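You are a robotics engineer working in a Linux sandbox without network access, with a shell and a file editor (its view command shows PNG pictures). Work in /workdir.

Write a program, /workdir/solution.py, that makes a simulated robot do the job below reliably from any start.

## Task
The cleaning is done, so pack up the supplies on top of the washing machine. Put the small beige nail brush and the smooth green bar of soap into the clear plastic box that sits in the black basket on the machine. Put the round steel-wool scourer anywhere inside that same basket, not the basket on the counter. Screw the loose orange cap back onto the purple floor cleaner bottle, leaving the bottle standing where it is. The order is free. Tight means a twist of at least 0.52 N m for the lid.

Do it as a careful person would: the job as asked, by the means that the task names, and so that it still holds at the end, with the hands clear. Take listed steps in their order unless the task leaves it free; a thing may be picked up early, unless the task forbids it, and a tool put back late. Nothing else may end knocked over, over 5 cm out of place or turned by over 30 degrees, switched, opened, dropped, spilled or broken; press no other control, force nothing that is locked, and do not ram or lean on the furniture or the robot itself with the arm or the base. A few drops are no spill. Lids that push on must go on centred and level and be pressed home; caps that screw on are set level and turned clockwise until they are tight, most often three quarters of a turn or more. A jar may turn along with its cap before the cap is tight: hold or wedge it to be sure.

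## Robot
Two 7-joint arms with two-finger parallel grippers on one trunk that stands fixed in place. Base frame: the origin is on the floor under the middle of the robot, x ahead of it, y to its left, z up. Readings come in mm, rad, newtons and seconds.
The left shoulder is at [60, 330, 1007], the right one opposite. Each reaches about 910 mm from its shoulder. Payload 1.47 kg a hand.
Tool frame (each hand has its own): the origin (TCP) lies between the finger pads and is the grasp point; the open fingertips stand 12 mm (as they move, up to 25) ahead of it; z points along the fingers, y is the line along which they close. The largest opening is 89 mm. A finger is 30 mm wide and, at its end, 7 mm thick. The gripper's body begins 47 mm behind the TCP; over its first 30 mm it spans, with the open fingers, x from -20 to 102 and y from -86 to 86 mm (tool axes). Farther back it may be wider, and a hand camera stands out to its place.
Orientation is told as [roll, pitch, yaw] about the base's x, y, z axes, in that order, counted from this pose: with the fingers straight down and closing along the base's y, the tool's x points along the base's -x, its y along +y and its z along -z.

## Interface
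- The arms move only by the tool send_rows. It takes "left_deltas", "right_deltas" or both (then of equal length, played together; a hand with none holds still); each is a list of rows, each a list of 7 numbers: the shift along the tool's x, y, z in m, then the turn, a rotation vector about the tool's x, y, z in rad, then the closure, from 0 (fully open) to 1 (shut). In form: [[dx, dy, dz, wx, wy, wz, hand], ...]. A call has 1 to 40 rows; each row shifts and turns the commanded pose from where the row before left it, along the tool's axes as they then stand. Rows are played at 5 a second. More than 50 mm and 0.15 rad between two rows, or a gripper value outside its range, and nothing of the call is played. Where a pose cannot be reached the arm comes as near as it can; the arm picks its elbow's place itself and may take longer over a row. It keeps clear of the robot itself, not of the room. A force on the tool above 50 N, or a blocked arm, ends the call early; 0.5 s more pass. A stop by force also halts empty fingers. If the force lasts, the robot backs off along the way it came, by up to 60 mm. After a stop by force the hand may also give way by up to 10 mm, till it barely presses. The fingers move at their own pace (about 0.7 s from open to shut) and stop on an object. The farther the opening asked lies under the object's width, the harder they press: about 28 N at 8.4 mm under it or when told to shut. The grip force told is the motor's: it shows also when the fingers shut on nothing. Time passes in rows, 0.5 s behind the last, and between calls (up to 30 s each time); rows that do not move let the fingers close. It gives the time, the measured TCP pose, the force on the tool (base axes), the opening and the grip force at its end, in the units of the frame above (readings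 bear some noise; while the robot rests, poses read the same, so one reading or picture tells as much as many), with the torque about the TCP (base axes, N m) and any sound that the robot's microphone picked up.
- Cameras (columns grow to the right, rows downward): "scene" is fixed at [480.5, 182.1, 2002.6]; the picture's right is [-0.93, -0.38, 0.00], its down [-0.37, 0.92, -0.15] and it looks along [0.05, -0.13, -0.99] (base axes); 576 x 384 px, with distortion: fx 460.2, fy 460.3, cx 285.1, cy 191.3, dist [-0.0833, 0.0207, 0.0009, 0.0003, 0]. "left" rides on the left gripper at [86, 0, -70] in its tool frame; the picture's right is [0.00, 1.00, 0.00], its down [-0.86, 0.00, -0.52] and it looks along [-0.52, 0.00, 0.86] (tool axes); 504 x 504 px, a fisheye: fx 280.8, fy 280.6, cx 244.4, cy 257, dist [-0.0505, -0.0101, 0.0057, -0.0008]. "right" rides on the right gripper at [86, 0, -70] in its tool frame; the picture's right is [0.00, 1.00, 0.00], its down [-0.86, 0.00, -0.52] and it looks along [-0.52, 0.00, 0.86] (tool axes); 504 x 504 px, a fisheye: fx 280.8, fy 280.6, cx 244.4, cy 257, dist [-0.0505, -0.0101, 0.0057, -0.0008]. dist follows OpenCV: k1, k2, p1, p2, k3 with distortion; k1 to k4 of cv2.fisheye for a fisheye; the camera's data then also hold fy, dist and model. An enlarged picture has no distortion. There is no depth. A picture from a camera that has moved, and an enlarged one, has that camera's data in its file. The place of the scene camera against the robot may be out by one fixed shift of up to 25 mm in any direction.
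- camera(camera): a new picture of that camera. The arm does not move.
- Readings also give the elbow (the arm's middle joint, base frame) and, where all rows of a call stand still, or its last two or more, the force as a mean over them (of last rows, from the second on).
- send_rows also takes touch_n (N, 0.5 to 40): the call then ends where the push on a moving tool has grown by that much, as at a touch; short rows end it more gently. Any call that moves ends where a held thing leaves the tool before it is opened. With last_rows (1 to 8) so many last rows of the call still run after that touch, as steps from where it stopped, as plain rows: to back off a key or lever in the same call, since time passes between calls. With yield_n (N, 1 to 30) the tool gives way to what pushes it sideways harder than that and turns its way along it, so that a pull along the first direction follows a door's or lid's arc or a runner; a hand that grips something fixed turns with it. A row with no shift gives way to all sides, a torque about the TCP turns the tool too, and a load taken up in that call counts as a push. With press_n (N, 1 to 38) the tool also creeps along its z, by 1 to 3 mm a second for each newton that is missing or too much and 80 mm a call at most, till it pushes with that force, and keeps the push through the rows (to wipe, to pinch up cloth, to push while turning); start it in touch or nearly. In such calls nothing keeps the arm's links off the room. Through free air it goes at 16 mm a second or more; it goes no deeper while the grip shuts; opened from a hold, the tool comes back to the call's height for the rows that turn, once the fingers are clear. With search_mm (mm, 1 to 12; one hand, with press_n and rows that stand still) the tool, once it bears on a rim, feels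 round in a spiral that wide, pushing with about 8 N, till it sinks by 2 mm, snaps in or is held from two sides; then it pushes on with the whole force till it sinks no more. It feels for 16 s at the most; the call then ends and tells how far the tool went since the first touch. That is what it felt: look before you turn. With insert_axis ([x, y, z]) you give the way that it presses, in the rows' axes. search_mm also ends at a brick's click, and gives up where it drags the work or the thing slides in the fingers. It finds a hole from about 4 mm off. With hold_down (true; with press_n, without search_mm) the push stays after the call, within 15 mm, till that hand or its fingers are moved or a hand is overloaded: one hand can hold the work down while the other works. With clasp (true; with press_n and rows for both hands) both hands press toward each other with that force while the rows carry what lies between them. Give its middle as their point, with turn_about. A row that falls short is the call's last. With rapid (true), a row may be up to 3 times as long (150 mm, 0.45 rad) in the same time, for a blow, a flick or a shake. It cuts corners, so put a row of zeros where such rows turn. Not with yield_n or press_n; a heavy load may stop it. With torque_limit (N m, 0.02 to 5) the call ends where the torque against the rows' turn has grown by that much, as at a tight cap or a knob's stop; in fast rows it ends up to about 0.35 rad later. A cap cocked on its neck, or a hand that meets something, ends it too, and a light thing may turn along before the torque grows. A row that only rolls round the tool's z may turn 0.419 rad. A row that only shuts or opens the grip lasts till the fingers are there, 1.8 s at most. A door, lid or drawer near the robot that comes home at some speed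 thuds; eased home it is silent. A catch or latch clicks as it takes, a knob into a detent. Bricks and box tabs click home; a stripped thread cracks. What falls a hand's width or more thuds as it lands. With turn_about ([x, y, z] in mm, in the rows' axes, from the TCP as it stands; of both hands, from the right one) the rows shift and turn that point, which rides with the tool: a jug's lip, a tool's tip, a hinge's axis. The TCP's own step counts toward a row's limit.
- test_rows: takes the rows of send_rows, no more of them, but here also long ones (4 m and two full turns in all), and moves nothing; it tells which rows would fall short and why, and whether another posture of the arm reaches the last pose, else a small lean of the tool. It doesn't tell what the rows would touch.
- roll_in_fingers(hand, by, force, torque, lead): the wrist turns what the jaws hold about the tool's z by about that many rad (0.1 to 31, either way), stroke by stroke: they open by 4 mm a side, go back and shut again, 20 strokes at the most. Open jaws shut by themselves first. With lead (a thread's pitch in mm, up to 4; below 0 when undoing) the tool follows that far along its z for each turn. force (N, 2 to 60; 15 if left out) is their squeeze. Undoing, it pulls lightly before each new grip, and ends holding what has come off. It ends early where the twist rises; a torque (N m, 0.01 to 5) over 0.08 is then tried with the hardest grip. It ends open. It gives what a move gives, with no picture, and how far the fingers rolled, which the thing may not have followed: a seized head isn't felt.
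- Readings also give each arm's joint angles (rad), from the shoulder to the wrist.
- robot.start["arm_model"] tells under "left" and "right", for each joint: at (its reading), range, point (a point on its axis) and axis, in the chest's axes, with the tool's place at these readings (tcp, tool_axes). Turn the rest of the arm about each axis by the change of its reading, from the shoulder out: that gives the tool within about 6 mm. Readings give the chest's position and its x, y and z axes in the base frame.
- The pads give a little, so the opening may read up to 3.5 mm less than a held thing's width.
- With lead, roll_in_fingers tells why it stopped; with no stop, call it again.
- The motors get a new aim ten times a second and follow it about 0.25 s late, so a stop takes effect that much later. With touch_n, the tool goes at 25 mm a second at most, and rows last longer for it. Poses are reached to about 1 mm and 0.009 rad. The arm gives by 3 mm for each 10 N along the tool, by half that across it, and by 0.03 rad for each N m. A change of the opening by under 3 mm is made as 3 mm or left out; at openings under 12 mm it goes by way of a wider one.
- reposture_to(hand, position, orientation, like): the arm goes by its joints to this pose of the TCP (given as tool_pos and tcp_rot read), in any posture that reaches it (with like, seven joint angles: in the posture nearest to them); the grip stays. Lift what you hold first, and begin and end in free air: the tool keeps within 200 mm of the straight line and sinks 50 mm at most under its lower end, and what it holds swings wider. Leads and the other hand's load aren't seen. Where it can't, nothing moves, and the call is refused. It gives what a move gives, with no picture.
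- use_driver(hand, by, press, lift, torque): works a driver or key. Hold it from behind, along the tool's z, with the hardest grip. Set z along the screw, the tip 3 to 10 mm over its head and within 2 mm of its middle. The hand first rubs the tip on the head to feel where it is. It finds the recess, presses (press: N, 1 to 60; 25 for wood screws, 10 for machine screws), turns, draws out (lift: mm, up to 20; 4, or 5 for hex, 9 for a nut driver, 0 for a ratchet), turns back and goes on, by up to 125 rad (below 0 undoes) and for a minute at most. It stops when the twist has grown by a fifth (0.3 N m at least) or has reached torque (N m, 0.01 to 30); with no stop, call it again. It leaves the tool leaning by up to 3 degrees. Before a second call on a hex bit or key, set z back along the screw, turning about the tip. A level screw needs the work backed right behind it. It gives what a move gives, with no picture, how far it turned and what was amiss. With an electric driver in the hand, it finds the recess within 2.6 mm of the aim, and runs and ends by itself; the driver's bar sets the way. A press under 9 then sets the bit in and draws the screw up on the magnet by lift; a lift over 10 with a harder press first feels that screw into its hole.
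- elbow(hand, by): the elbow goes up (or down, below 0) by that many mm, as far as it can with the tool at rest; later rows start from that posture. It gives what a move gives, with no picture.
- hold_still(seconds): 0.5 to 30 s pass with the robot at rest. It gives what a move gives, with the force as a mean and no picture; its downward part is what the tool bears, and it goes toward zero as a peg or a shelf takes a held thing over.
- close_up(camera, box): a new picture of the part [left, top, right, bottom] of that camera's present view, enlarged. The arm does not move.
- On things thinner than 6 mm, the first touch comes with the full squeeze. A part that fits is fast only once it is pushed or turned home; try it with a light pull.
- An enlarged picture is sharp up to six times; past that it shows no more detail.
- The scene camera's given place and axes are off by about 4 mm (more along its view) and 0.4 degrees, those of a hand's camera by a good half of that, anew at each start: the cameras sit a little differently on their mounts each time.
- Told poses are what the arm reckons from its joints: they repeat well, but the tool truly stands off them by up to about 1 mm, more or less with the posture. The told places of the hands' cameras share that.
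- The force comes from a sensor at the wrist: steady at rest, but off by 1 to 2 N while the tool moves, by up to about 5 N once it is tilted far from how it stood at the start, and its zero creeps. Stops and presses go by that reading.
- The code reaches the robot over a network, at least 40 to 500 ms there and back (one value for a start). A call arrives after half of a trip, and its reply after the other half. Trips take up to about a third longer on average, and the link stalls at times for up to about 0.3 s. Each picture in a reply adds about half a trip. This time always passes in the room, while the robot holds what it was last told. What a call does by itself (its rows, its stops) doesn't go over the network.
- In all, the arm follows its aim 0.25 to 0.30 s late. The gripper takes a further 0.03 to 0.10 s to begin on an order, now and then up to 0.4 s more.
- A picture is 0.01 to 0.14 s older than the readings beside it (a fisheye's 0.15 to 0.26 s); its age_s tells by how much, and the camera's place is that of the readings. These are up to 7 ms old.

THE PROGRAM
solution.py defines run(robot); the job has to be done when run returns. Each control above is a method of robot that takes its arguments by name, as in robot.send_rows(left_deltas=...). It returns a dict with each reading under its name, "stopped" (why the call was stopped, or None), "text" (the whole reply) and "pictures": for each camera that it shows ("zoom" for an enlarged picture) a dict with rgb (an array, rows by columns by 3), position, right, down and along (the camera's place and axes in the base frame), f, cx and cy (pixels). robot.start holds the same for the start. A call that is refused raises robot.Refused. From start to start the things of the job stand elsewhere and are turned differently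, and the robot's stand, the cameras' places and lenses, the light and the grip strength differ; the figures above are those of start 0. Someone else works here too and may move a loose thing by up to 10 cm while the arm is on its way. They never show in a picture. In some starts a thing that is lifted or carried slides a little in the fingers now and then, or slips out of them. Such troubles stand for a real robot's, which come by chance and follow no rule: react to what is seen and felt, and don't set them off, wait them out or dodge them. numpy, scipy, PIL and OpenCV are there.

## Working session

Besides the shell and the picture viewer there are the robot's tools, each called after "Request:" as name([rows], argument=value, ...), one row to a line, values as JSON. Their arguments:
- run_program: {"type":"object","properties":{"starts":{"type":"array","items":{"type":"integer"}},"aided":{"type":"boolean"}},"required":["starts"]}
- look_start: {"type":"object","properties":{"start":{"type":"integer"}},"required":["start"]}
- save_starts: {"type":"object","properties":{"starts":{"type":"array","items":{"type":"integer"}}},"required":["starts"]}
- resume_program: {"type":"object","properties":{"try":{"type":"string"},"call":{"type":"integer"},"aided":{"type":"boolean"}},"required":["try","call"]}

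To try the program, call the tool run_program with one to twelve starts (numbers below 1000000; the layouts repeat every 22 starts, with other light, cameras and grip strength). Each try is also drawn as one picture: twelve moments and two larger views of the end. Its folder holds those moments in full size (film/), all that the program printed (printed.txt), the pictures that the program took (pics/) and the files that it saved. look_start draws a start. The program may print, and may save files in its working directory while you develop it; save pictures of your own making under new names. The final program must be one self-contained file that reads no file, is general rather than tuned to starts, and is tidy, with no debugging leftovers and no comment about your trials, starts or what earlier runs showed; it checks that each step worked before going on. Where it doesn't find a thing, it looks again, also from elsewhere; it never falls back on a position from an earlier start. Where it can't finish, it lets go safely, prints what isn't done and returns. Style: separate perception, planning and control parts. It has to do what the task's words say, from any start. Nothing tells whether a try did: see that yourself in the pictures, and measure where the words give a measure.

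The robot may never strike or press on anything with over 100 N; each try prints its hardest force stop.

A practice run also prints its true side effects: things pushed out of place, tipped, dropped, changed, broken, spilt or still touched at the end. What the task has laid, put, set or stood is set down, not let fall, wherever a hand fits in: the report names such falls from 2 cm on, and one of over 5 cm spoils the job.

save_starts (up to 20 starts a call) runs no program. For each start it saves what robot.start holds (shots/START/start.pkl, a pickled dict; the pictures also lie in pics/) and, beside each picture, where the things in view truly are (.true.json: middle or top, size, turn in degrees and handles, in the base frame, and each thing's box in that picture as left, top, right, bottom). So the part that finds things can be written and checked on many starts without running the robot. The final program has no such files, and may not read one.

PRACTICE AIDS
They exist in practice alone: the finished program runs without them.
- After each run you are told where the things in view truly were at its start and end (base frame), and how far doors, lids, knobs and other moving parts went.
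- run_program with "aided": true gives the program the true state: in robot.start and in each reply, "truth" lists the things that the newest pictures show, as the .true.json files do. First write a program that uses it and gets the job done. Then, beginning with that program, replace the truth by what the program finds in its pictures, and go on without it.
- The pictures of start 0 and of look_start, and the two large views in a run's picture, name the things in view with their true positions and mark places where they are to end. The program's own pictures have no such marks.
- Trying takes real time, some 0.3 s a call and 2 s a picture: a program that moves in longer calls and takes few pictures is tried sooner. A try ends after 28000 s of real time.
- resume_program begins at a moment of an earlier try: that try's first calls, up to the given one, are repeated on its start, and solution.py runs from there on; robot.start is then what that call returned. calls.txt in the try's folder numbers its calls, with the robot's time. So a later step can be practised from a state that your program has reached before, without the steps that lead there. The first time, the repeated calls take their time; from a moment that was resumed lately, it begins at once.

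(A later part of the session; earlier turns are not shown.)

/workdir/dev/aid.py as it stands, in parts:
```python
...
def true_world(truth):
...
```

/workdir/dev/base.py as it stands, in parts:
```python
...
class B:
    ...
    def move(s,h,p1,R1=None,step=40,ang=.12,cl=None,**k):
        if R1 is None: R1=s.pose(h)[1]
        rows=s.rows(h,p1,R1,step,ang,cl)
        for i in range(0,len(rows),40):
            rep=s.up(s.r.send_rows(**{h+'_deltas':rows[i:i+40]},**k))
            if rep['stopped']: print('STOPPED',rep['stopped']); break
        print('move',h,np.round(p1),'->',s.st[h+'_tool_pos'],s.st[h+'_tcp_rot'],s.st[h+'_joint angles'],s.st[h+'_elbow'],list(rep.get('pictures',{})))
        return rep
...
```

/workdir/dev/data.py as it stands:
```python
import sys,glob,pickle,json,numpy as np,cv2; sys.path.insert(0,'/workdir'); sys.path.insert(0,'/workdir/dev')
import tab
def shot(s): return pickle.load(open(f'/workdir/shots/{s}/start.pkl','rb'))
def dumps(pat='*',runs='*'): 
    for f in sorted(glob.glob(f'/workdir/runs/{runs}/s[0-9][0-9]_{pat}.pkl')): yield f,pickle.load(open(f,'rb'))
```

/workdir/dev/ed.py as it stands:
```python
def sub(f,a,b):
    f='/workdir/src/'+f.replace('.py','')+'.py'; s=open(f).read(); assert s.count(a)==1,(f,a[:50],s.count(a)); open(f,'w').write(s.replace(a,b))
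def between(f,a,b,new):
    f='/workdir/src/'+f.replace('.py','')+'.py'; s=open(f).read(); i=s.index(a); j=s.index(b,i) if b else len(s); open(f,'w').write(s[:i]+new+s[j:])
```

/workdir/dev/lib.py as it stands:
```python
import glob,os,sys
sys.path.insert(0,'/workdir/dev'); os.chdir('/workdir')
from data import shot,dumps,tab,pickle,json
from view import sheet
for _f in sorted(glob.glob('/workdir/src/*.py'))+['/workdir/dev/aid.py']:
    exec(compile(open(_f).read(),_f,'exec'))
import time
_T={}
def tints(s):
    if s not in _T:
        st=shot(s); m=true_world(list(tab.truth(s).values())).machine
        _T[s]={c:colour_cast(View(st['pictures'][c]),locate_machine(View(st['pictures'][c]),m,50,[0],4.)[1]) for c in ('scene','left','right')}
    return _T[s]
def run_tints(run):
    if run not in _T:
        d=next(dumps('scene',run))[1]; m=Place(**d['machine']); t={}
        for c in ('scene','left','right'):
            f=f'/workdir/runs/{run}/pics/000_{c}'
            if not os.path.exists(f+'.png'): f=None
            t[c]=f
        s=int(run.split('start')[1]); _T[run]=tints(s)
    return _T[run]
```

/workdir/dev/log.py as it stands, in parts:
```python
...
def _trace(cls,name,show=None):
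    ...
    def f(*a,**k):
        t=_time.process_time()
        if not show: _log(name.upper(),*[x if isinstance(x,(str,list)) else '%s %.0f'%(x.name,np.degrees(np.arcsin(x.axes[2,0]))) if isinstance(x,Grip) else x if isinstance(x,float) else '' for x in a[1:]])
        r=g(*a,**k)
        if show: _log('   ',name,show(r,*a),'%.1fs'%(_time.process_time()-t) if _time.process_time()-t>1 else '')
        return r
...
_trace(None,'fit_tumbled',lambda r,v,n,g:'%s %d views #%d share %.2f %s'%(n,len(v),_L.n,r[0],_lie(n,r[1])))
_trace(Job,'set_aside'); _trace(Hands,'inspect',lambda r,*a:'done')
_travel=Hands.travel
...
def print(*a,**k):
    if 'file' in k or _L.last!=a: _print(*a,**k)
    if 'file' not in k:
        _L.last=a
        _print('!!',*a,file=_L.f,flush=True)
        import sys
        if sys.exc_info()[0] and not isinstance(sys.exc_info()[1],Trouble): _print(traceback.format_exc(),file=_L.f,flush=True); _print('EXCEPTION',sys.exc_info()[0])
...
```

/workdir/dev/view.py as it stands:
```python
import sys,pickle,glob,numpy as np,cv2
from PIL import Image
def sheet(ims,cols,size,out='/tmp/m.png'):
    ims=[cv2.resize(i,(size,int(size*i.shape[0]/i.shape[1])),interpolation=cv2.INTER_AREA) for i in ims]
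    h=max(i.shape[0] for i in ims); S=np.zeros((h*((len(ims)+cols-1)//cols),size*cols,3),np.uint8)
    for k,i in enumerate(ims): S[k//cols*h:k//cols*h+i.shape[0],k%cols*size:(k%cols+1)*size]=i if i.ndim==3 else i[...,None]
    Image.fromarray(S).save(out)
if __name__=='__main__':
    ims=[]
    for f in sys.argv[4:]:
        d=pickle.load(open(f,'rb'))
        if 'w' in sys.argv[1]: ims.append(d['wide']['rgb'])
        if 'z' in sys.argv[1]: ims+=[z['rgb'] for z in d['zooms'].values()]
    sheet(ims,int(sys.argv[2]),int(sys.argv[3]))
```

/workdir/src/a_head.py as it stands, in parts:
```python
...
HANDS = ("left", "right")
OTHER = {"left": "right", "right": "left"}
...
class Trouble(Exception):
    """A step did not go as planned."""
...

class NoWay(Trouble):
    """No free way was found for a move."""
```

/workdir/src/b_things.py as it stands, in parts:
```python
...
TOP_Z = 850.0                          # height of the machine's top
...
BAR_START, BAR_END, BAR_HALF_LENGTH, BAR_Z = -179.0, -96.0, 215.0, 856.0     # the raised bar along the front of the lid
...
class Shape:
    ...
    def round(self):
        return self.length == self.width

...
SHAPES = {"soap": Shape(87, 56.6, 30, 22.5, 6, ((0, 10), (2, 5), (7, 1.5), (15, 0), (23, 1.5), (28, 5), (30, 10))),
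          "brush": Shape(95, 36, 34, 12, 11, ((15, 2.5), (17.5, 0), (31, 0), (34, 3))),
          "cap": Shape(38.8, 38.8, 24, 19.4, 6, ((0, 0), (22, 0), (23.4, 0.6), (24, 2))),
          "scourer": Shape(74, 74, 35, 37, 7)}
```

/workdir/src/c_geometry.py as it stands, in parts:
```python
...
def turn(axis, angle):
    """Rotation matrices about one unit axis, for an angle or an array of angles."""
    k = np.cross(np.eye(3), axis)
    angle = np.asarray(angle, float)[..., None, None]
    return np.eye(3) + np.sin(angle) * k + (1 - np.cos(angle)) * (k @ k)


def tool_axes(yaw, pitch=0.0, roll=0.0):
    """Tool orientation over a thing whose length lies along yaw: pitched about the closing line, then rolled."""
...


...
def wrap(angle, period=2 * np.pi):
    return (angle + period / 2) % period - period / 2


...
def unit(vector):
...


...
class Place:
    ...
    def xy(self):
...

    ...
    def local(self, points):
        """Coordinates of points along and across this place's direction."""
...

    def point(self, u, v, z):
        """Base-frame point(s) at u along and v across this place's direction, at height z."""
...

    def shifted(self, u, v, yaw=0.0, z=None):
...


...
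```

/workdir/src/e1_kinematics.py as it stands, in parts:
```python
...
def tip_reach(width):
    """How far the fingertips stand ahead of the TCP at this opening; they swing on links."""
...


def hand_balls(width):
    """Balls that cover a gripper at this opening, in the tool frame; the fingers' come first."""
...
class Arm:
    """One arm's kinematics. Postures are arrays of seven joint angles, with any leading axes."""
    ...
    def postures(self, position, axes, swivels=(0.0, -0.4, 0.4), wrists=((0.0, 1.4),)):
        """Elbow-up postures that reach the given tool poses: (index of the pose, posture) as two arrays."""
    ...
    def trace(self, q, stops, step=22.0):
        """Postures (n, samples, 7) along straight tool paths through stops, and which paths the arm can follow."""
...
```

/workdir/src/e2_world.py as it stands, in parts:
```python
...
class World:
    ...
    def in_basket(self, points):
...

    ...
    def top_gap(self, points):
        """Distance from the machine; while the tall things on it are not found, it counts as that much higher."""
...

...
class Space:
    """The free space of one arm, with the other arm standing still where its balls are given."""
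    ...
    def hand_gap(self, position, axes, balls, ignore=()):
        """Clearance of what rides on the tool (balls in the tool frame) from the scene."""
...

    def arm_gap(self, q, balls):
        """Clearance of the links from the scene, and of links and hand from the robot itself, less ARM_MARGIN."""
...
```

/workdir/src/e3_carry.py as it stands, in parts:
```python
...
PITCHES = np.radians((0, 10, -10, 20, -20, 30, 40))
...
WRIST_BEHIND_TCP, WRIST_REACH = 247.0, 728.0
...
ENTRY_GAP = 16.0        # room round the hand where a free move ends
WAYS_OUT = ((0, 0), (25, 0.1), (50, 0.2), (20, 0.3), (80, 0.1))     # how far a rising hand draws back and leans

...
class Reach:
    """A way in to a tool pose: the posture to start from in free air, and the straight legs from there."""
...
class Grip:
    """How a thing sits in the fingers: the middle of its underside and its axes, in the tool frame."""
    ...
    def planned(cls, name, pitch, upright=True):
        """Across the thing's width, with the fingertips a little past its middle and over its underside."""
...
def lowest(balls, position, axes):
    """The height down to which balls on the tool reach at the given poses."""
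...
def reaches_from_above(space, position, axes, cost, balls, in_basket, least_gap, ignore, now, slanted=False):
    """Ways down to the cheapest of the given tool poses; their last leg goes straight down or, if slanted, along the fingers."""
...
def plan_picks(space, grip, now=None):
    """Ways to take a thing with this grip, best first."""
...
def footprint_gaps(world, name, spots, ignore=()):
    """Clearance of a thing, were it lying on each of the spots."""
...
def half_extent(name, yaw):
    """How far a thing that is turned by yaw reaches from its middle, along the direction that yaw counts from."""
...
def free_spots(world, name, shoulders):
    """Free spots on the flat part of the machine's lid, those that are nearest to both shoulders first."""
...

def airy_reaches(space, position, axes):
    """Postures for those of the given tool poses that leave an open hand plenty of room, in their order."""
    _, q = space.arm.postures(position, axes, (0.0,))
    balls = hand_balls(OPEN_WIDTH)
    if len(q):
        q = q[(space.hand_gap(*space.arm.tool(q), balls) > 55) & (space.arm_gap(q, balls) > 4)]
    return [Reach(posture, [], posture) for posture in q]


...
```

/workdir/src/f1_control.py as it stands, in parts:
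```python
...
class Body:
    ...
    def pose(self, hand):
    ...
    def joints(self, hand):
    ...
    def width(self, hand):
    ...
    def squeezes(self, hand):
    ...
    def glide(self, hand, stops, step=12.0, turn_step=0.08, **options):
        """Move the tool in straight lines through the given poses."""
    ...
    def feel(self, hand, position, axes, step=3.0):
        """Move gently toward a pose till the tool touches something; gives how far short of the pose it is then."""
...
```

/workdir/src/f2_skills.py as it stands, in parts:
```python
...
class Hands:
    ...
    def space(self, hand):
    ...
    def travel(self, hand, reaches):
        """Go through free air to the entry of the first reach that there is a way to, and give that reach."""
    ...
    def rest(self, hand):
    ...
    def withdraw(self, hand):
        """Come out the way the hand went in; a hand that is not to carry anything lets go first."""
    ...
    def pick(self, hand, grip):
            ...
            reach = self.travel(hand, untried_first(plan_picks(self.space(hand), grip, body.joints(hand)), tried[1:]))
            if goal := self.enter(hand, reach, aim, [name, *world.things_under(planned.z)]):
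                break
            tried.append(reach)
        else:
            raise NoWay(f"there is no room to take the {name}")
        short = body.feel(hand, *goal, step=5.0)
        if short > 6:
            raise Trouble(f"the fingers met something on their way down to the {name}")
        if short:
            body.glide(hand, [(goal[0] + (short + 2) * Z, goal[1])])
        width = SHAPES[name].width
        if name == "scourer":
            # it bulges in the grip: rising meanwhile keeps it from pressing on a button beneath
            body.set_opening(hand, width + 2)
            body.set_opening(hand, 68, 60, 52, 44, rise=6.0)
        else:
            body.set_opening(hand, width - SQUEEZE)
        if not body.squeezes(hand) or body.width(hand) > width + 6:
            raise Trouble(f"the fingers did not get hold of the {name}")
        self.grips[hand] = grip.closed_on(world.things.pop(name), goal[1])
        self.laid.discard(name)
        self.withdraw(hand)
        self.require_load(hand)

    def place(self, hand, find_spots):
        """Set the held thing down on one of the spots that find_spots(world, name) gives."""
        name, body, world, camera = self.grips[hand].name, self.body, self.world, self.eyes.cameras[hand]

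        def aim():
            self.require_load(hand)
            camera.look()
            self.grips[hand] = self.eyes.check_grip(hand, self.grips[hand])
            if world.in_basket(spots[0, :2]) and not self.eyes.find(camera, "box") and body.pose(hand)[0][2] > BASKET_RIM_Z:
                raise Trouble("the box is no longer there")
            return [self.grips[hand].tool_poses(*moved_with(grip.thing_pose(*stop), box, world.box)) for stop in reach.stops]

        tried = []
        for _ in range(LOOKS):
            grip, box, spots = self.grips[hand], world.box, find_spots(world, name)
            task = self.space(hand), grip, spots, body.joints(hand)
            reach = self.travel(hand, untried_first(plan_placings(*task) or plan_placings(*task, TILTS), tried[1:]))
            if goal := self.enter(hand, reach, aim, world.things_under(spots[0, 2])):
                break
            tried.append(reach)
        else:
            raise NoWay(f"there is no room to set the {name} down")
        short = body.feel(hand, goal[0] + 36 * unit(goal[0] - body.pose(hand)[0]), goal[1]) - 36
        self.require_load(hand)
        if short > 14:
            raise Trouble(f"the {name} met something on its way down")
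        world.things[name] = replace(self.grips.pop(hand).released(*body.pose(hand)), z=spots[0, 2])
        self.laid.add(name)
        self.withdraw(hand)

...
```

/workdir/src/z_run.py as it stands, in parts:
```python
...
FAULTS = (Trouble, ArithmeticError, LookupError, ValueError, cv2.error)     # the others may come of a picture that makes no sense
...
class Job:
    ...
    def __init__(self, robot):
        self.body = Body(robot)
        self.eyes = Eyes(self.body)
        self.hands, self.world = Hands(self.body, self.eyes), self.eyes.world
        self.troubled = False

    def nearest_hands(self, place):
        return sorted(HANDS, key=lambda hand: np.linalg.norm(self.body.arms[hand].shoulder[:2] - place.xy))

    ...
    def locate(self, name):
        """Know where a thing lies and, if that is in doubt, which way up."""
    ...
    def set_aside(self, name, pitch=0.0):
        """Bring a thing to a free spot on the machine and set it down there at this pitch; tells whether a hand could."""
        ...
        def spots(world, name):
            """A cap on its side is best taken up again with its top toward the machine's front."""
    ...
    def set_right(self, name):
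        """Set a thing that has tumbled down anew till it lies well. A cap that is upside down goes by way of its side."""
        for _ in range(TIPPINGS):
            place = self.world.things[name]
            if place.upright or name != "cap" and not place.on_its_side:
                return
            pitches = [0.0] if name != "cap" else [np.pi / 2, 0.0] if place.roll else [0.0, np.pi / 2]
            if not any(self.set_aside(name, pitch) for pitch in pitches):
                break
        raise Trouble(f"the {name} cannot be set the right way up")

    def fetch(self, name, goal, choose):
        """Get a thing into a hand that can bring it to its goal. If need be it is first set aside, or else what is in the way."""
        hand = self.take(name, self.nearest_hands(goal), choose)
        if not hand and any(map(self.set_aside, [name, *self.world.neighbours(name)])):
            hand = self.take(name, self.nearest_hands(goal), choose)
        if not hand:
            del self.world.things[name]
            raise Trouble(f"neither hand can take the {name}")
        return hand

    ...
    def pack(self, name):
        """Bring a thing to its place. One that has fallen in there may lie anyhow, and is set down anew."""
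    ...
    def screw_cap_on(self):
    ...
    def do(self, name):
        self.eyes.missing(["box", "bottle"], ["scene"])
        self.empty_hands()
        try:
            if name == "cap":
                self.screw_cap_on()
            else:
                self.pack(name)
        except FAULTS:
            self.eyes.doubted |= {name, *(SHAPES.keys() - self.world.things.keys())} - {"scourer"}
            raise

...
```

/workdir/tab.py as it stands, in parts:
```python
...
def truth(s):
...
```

```bash
cd /workdir/dev && cat > /tmp/e.py <<'E'
import sys; sys.path.insert(0,'/workdir/dev')
from ed import *
sub('a_head','''class NoWay(Trouble):
    """No free way was found for a move."""
''','''class NoWay(Trouble):
    """No free way was found for a move."""


class Awkward(Trouble):
    """A thing cannot be taken as it lies."""
''')
sub('e3_carry','''WAYS_OUT = (''','''PUSH = 70.0             # how far a thing that cannot be taken is pushed
PUSHING_OPENING, PUSHING_Z, PUSHING_LEANS = 14.0, BAR_Z + 4, np.radians((0, 25, -25, 45, -45))
WAYS_OUT = (''')
sub('e3_carry','''def airy_reaches(''','''def push_headings(world, name, spots):
    """Directions, counted from a thing's length, in which it can be pushed, and their costs: best broadside, and toward the spots."""
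    place, headings = world.things[name], np.arange(16) * np.pi / 8
    ways = np.linspace(0, PUSH, 5)[:, None]
    points = place.point(ways * np.cos(headings), ways * np.sin(headings), place.z)
    gaps = footprint_gaps(world, name, np.insert(points.reshape(-1, 3), 3, place.yaw, axis=1)).reshape(len(ways), -1)
    edges = world.top_gap(points * (1, 1, 0))
    free = (gaps.min(0) > np.minimum(gaps[0], 5) - 3) & (edges[-1] < np.maximum(edges[0] - 20, -70))
    cost = np.linalg.norm(points[-1, :, None, :2] - spots[:, :2], axis=-1).min(1, initial=500) / 50 - np.minimum(gaps[-1], 60) / 20
    cost += np.abs(np.sin(headings) if SHAPES[name].round else np.cos(headings))
    return headings[free], cost[free]


def plan_pushes(space, name, spots, now):
    """Ways to set the fingers down behind a thing and push it toward the spots, best first. Their last leg is the push."""
    place, balls, tip = space.world.things[name], hand_balls(PUSHING_OPENING), tip_reach(PUSHING_OPENING)
    options = itertools.product(zip(*push_headings(space.world, name, spots)), (-1, 1), PUSHING_LEANS, PUSHING_LEANS, (22, 36, 50))
    heading, cost, side, pitch, roll, behind = np.reshape([(*way, *rest) for way, *rest in options], (-1, 6)).T
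    axes, ahead = tool_axes(place.yaw + heading + side * np.pi / 2, pitch, roll), turn(Z, place.yaw + heading) @ X
    position = place.point(0, 0, 0) - (half_extent(name, heading) + behind)[:, None] * ahead - tip * axes[..., 2]
    rise = PUSHING_Z - lowest(balls, position, axes)
    position[:, 2] += rise
    gaps = [space.hand_gap(position + way * ahead, axes, balls, ["top", name]) for way in (PUSH / 2, PUSH + 10)]
    good = (rise < PUSHING_Z + 15) & (np.min(gaps, 0) > 4)
    cost += pitch ** 2 + roll ** 2 + behind / 40
    pushes = []
    for reach in reaches_from_above(space, position[good], axes[good], cost[good], balls, False, 3.0, [], now):
        start, tool = reach.stops[-1]
        end = start + (PUSH + 10) * unit((place.point(0, 0, 0) - start - tip * tool[:, 2]) * (1, 1, 0)), tool
        (path,), (followed,) = space.arm.trace(reach.final[None], [end])
        if followed and space.arm_gap(path, balls).min() > 0:
            pushes.append(Reach(reach.entry, [*reach.stops, end], path[-1], reach.cost, PUSHING_OPENING))
    return pushes


def airy_reaches(''')
sub('f2_skills','''            raise Trouble(f"the fingers met something on their way down to the {name}")''','''            raise Awkward(f"the fingers met something on their way down to the {name}")''')
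sub('f2_skills','''        if not body.squeezes(hand) or body.width(hand) > width + 6:
            raise Trouble(f"the fingers did not get hold of the {name}")''','''        if not body.squeezes(hand) or name != "scourer" and abs(body.width(hand) - width) > 6:
            raise Awkward(f"the fingers did not get hold of the {name}")''')
sub('f2_skills','''    def place(self, hand, find_spots):''','''    def push(self, hand, name, reaches):
        """Push a thing along with the side of the fingers, as far as it goes easily."""
        body, (above, start, end) = self.body, self.travel(hand, reaches).stops
        self.exits[hand] = (PUSHING_OPENING, [above, body.pose(hand)])
        del self.world.things[name]
        body.glide(hand, [above])
        if body.feel(hand, *start, step=5.0) < 6:
            body.glide(hand, [end], 5.0, may_stop=True, touch_n=6)
        self.withdraw(hand)

    def place(self, hand, find_spots):''')
sub('z_run','''        self.troubled = False

    def nearest''','''        self.troubled = False
        self.awkward = set()    # the things that are to be pushed before they are tried again

    def nearest''')
sub('z_run','''            if not any(self.set_aside(name, pitch) for pitch in pitches):
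                break
        raise Trouble(f"the {name} cannot be set the right way up")''','''            if name == "soap" or not any(self.set_aside(name, pitch) for pitch in pitches):
                break
        raise Awkward(f"the {name} cannot be set the right way up")

    def nudge(self, name):
        """Push a thing toward the open part of the machine's lid, with the nearest hand that can."""
        self.locate(name)
        place, hands = self.world.things[name], self.hands
        for hand in [] if self.world.in_basket(place.xy) else self.nearest_hands(place):
            hands.rest(OTHER[hand])
            if reaches := plan_pushes(hands.space(hand), name, self.free_spots(self.world, name), self.body.joints(hand)):
                self.eyes.doubted |= {name} - {"scourer"}
                hands.push(hand, name, reaches)
                return''')
sub('z_run','''            raise Trouble(f"neither hand can take the {name}")''','''            raise Awkward(f"neither hand can take the {name}")''')
sub('z_run','''        try:
            if name == "cap":
                self.screw_cap_on()
            else:
                self.pack(name)
        except FAULTS:
''','''        try:
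            if name in self.awkward:
                self.awkward.remove(name)
                self.nudge(name)
            if name == "cap":
                self.screw_cap_on()
            else:
                self.pack(name)
        except FAULTS as trouble:
            if isinstance(trouble, Awkward):
                self.awkward.add(name)
''')
E
python3 /tmp/e.py && sed -i "s/_trace(Job,'set_aside');/_trace(Job,'set_aside'); _trace(Hands,'push'); _trace(None,'plan_pushes',lambda r,sp,n,*a:'%s %s %d %s'%(n,sp.arm.hand,len(r),r and (r[0].stops[1][0],r[0].stops[2][0],r[0].stops[2][1][:,2].round(2).tolist())));/; s/isinstance(x,(str,list))/isinstance(x,str) or isinstance(x,list) and x and isinstance(x[0],str)/" log.py && cat > d42.py <<'E'
"""random awkward places: how many can be picked directly / after pushes"""
from lib import *
rng=np.random.default_rng(int(sys.argv[1])); start=shot(0); arms={h:Arm(start,h) for h in HANDS}; SH=[a.shoulder for a in arms.values()]
def can(W,n):
    for h in HANDS:
        for p in PITCHES:
            if plan_picks(Space(W,arms[h]),Grip.planned(n,p)): return True
    return False
res=[]
for k in range(int(sys.argv[2])):
    lay=int(rng.integers(22)); W=true_world(list(tab.truth(lay).values())); n=['cap','soap','brush','brush'][k%4]
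    for o in ['cap','soap'][:k%4]: W.things.pop(o,0)
    while 1:
        W.things[n]=p=W.machine.shifted(rng.uniform(-240,200),rng.uniform(-260,200),rng.uniform(0,np.pi),TOP_Z)
        if not W.in_basket(p.xy) and footprint_gaps(W,n,np.array([[p.x,p.y,p.z,p.yaw]]))[0]>0: break
    if can(W,n): res.append(0); continue
    p0=p; t=time.time()
    for i in range(1,4):
        r=next((r for h in sorted(HANDS,key=lambda h:np.linalg.norm(arms[h].shoulder[:2]-p.xy)) if (r:=plan_pushes(Space(W,arms[h]),n,free_spots(W,n,SH),None))),None)
        if not r: i=-i; break
        d=unit(r[0].stops[2][0]-r[0].stops[1][0])*PUSH; W.things[n]=p=replace(p,x=p.x+d[0],y=p.y+d[1])
        if can(W,n): break
    else: i=9
    res.append(i); print(lay,n,'at',np.round(W.machine.local(p0.xy)),'x %.0f'%p0.x,'gap %.0f'%footprint_gaps(W,n,np.array([[p0.x,p0.y,p0.z,p0.yaw]]))[0],'->',np.round(W.machine.local(p.xy)),i,'%.0fs'%(time.time()-t),flush=True)
print(dict(zip(*map(np.ndarray.tolist,np.unique(res,return_counts=True)))))
E
export OMP_NUM_THREADS=1; (timeout 500 python3 d42.py 1 60 > /tmp/a1.txt 2>&1 & timeout 500 python3 d42.py 2 60 > /tmp/a2.txt 2>&1; wait); cat /tmp/a1.txt /tmp/a2.txt
```

```text
10 cap at [135.  13.] x 760 gap 42 -> [205.  15.] -2 1s
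19 soap at [  98. -163.] x 773 gap 3 -> [  38. -127.] 1 1s
9 soap at [-90. -10.] x 635 gap 8 -> [-149.   27.] 1 1s
21 brush at [-127.   91.] x 539 gap 37 -> [-115.  160.] -2 1s
20 cap at [130. -81.] x 805 gap 6 -> [197. -59.] -2 0s
21 soap at [-106.  200.] x 630 gap 29 -> [-106.  200.] -1 0s
1 soap at [-158.   50.] x 467 gap 52 -> [-102.  -75.] 2 2s
12 brush at [ 179. -189.] x 854 gap 127 -> [ 179. -189.] -1 1s
15 cap at [-36. 147.] x 589 gap 8 -> [-36. 147.] -1 0s
8 cap at [177. -99.] x 902 gap 113 -> [149. -35.] 1 1s
5 soap at [-118.  160.] x 607 gap 37 -> [-141.   94.] 1 1s
{-2: 3, -1: 3, 0: 49, 1: 4, 2: 1}
19 cap at [-100.  165.] x 575 gap 49 -> [-118.  -33.] 3 3s
17 soap at [-151.  147.] x 524 gap 11 -> [-136.  215.] 1 0s
2 soap at [ 184. -156.] x 859 gap 71 -> [198. -87.] -2 0s
0 soap at [192. -55.] x 817 gap 37 -> [192. -55.] -1 1s
8 cap at [183.  67.] x 908 gap 14 -> [183.  67.] -1 0s
12 soap at [ 188. -137.] x 863 gap 75 -> [ 188. -137.] -1 0s
9 brush at [-172.  -22.] x 553 gap 10 -> [-115.  -62.] 1 1s
19 cap at [-85.  37.] x 590 gap 8 -> [-78. 106.] -2 1s
6 brush at [-160.   80.] x 515 gap 11 -> [-120.  137.] 9 0s
2 cap at [113. -91.] x 788 gap 12 -> [183. -88.] -2 1s
{-2: 3, -1: 3, 0: 50, 1: 2, 3: 1, 9: 1}
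```

```bash
cd /workdir/dev && cat > d43.py <<'E'
from lib import *
start=shot(0); arms={h:Arm(start,h) for h in HANDS}; SH=[a.shoulder for a in arms.values()]
_r=reaches_from_above
def rf(space,position,axes,cost,*a,**k):
    arm=space.arm; keep=np.linalg.norm(position + 50 * Z - WRIST_BEHIND_TCP * axes[..., 2] - arm.shoulder, axis=1) < WRIST_REACH
    g=space.hand_gap(position[keep],axes[keep],a[0],['top']); P,A=position[keep][g>3],axes[keep][g>3]
    i,q=arm.postures(P,A); ag=space.arm_gap(q,a[0]) if len(q) else np.zeros(0)
    r=_r(space,position,axes,cost,*a,**k); print('   ',arm.hand,'poses',len(position),'in reach',keep.sum(),'free',(g>3).sum(),'ik',len(q),'arm free',(ag>0).sum(),'reaches',len(r)); return r
reaches_from_above=rf
for lay,n,u,v,yaw in [(12,'brush',179,-189,1.6),(12,'soap',188,-137,1),(0,'soap',192,-55,0),(5,'brush',126,-262,.7),(5,'brush',150,-220,1.7),(2,'cap',113,-91,0),(10,'cap',135,13,0),(21,'soap',-106,200,0),(15,'cap',-36,147,0)]:
    W=true_world(list(tab.truth(lay).values())); W.things.pop('cap',0); W.things[n]=p=W.machine.shifted(u,v,yaw,TOP_Z); sp=free_spots(W,n,SH)
    print(lay,n,p.xy.round(),'basket',np.round(W.machine.local(W.basket.xy)),np.degrees(W.basket.yaw-W.machine.yaw).round(),'headings',np.degrees(wrap(push_headings(W,n,sp)[0]+yaw)).round())
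    for h in HANDS: r=plan_pushes(Space(W,arms[h]),n,sp,None); print('      ->',len(r),r and unit(r[0].stops[2][0]-r[0].stops[1][0]).round(1))
E
OMP_NUM_THREADS=1 python3 d43.py
```

```text
12 brush [ 854. -117.] basket [90. 92.] 198.0 headings [  92.  114.  137.  159. -178. -156.   69.]
      -> 0 []
      -> 0 []
12 soap [863. -65.] basket [90. 92.] 198.0 headings [  80.  102.  125.  147.  170. -168. -145. -123. -100.  -78.]
      -> 0 []
      -> 2 [0.2 1.  0. ]
0 soap [817.  17.] basket [ 51. 123.] 347.0 headings [-180. -157. -135. -113.  -90.]
      -> 0 []
      -> 0 []
5 brush [ 851. -240.] basket [ 63. 112.] 276.0 headings [ 40.  63.  85. 108. 130. 153.  18.]
      -> 0 []
      -> 0 []
5 brush [ 875. -198.] basket [ 63. 112.] 276.0 headings [ 97. 120. 142. 165.  52.  75.]
      -> 0 []
      -> 1 [0.3 1.  0. ]
2 cap [788. -69.] basket [65. 88.] 142.0 headings [   0.   22. -180. -157. -135. -113.  -90.  -67.  -45.  -23.]
      -> 0 []
      -> 13 [1. 0. 0.]
10 cap [760.  85.] basket [ 79. 210.] 282.0 headings [   0.   22.   45. -180. -157. -135. -113.  -90.  -67.  -45.  -23.]
      -> 1 [0.7 0.7 0. ]
      -> 2 [0.9 0.4 0. ]
21 soap [ 631. -246.] basket [ 88. 111.] 380.0 headings [ 157. -113.]
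      -> 0 []
      -> 0 []
15 cap [589. 169.] basket [91. 99.] 243.0 headings [  67.   90.  113.  135.  157. -180. -157. -135. -113.]
      -> 1 [-0.4 -0.9  0. ]
      -> 0 []
```

```bash
cd /workdir; ls; ls keep; wc -l src/*.py
```

```text
__pycache__
build.sh
dev
keep
pics
probe.sh
runs
shots
solution.py
src
start0
tab.py
v021.py
v023.py
v031_untested.py
v032.py
    33 src/a_head.py
    50 src/b_things.py
   140 src/c_geometry.py
   167 src/d1_view.py
   295 src/d2_find.py
   191 src/d3_eyes.py
   148 src/e1_kinematics.py
   240 src/e2_world.py
   334 src/e3_carry.py
    97 src/e4_bottle.py
    97 src/f1_control.py
   299 src/f2_skills.py
   235 src/z_run.py
  2326 total
```

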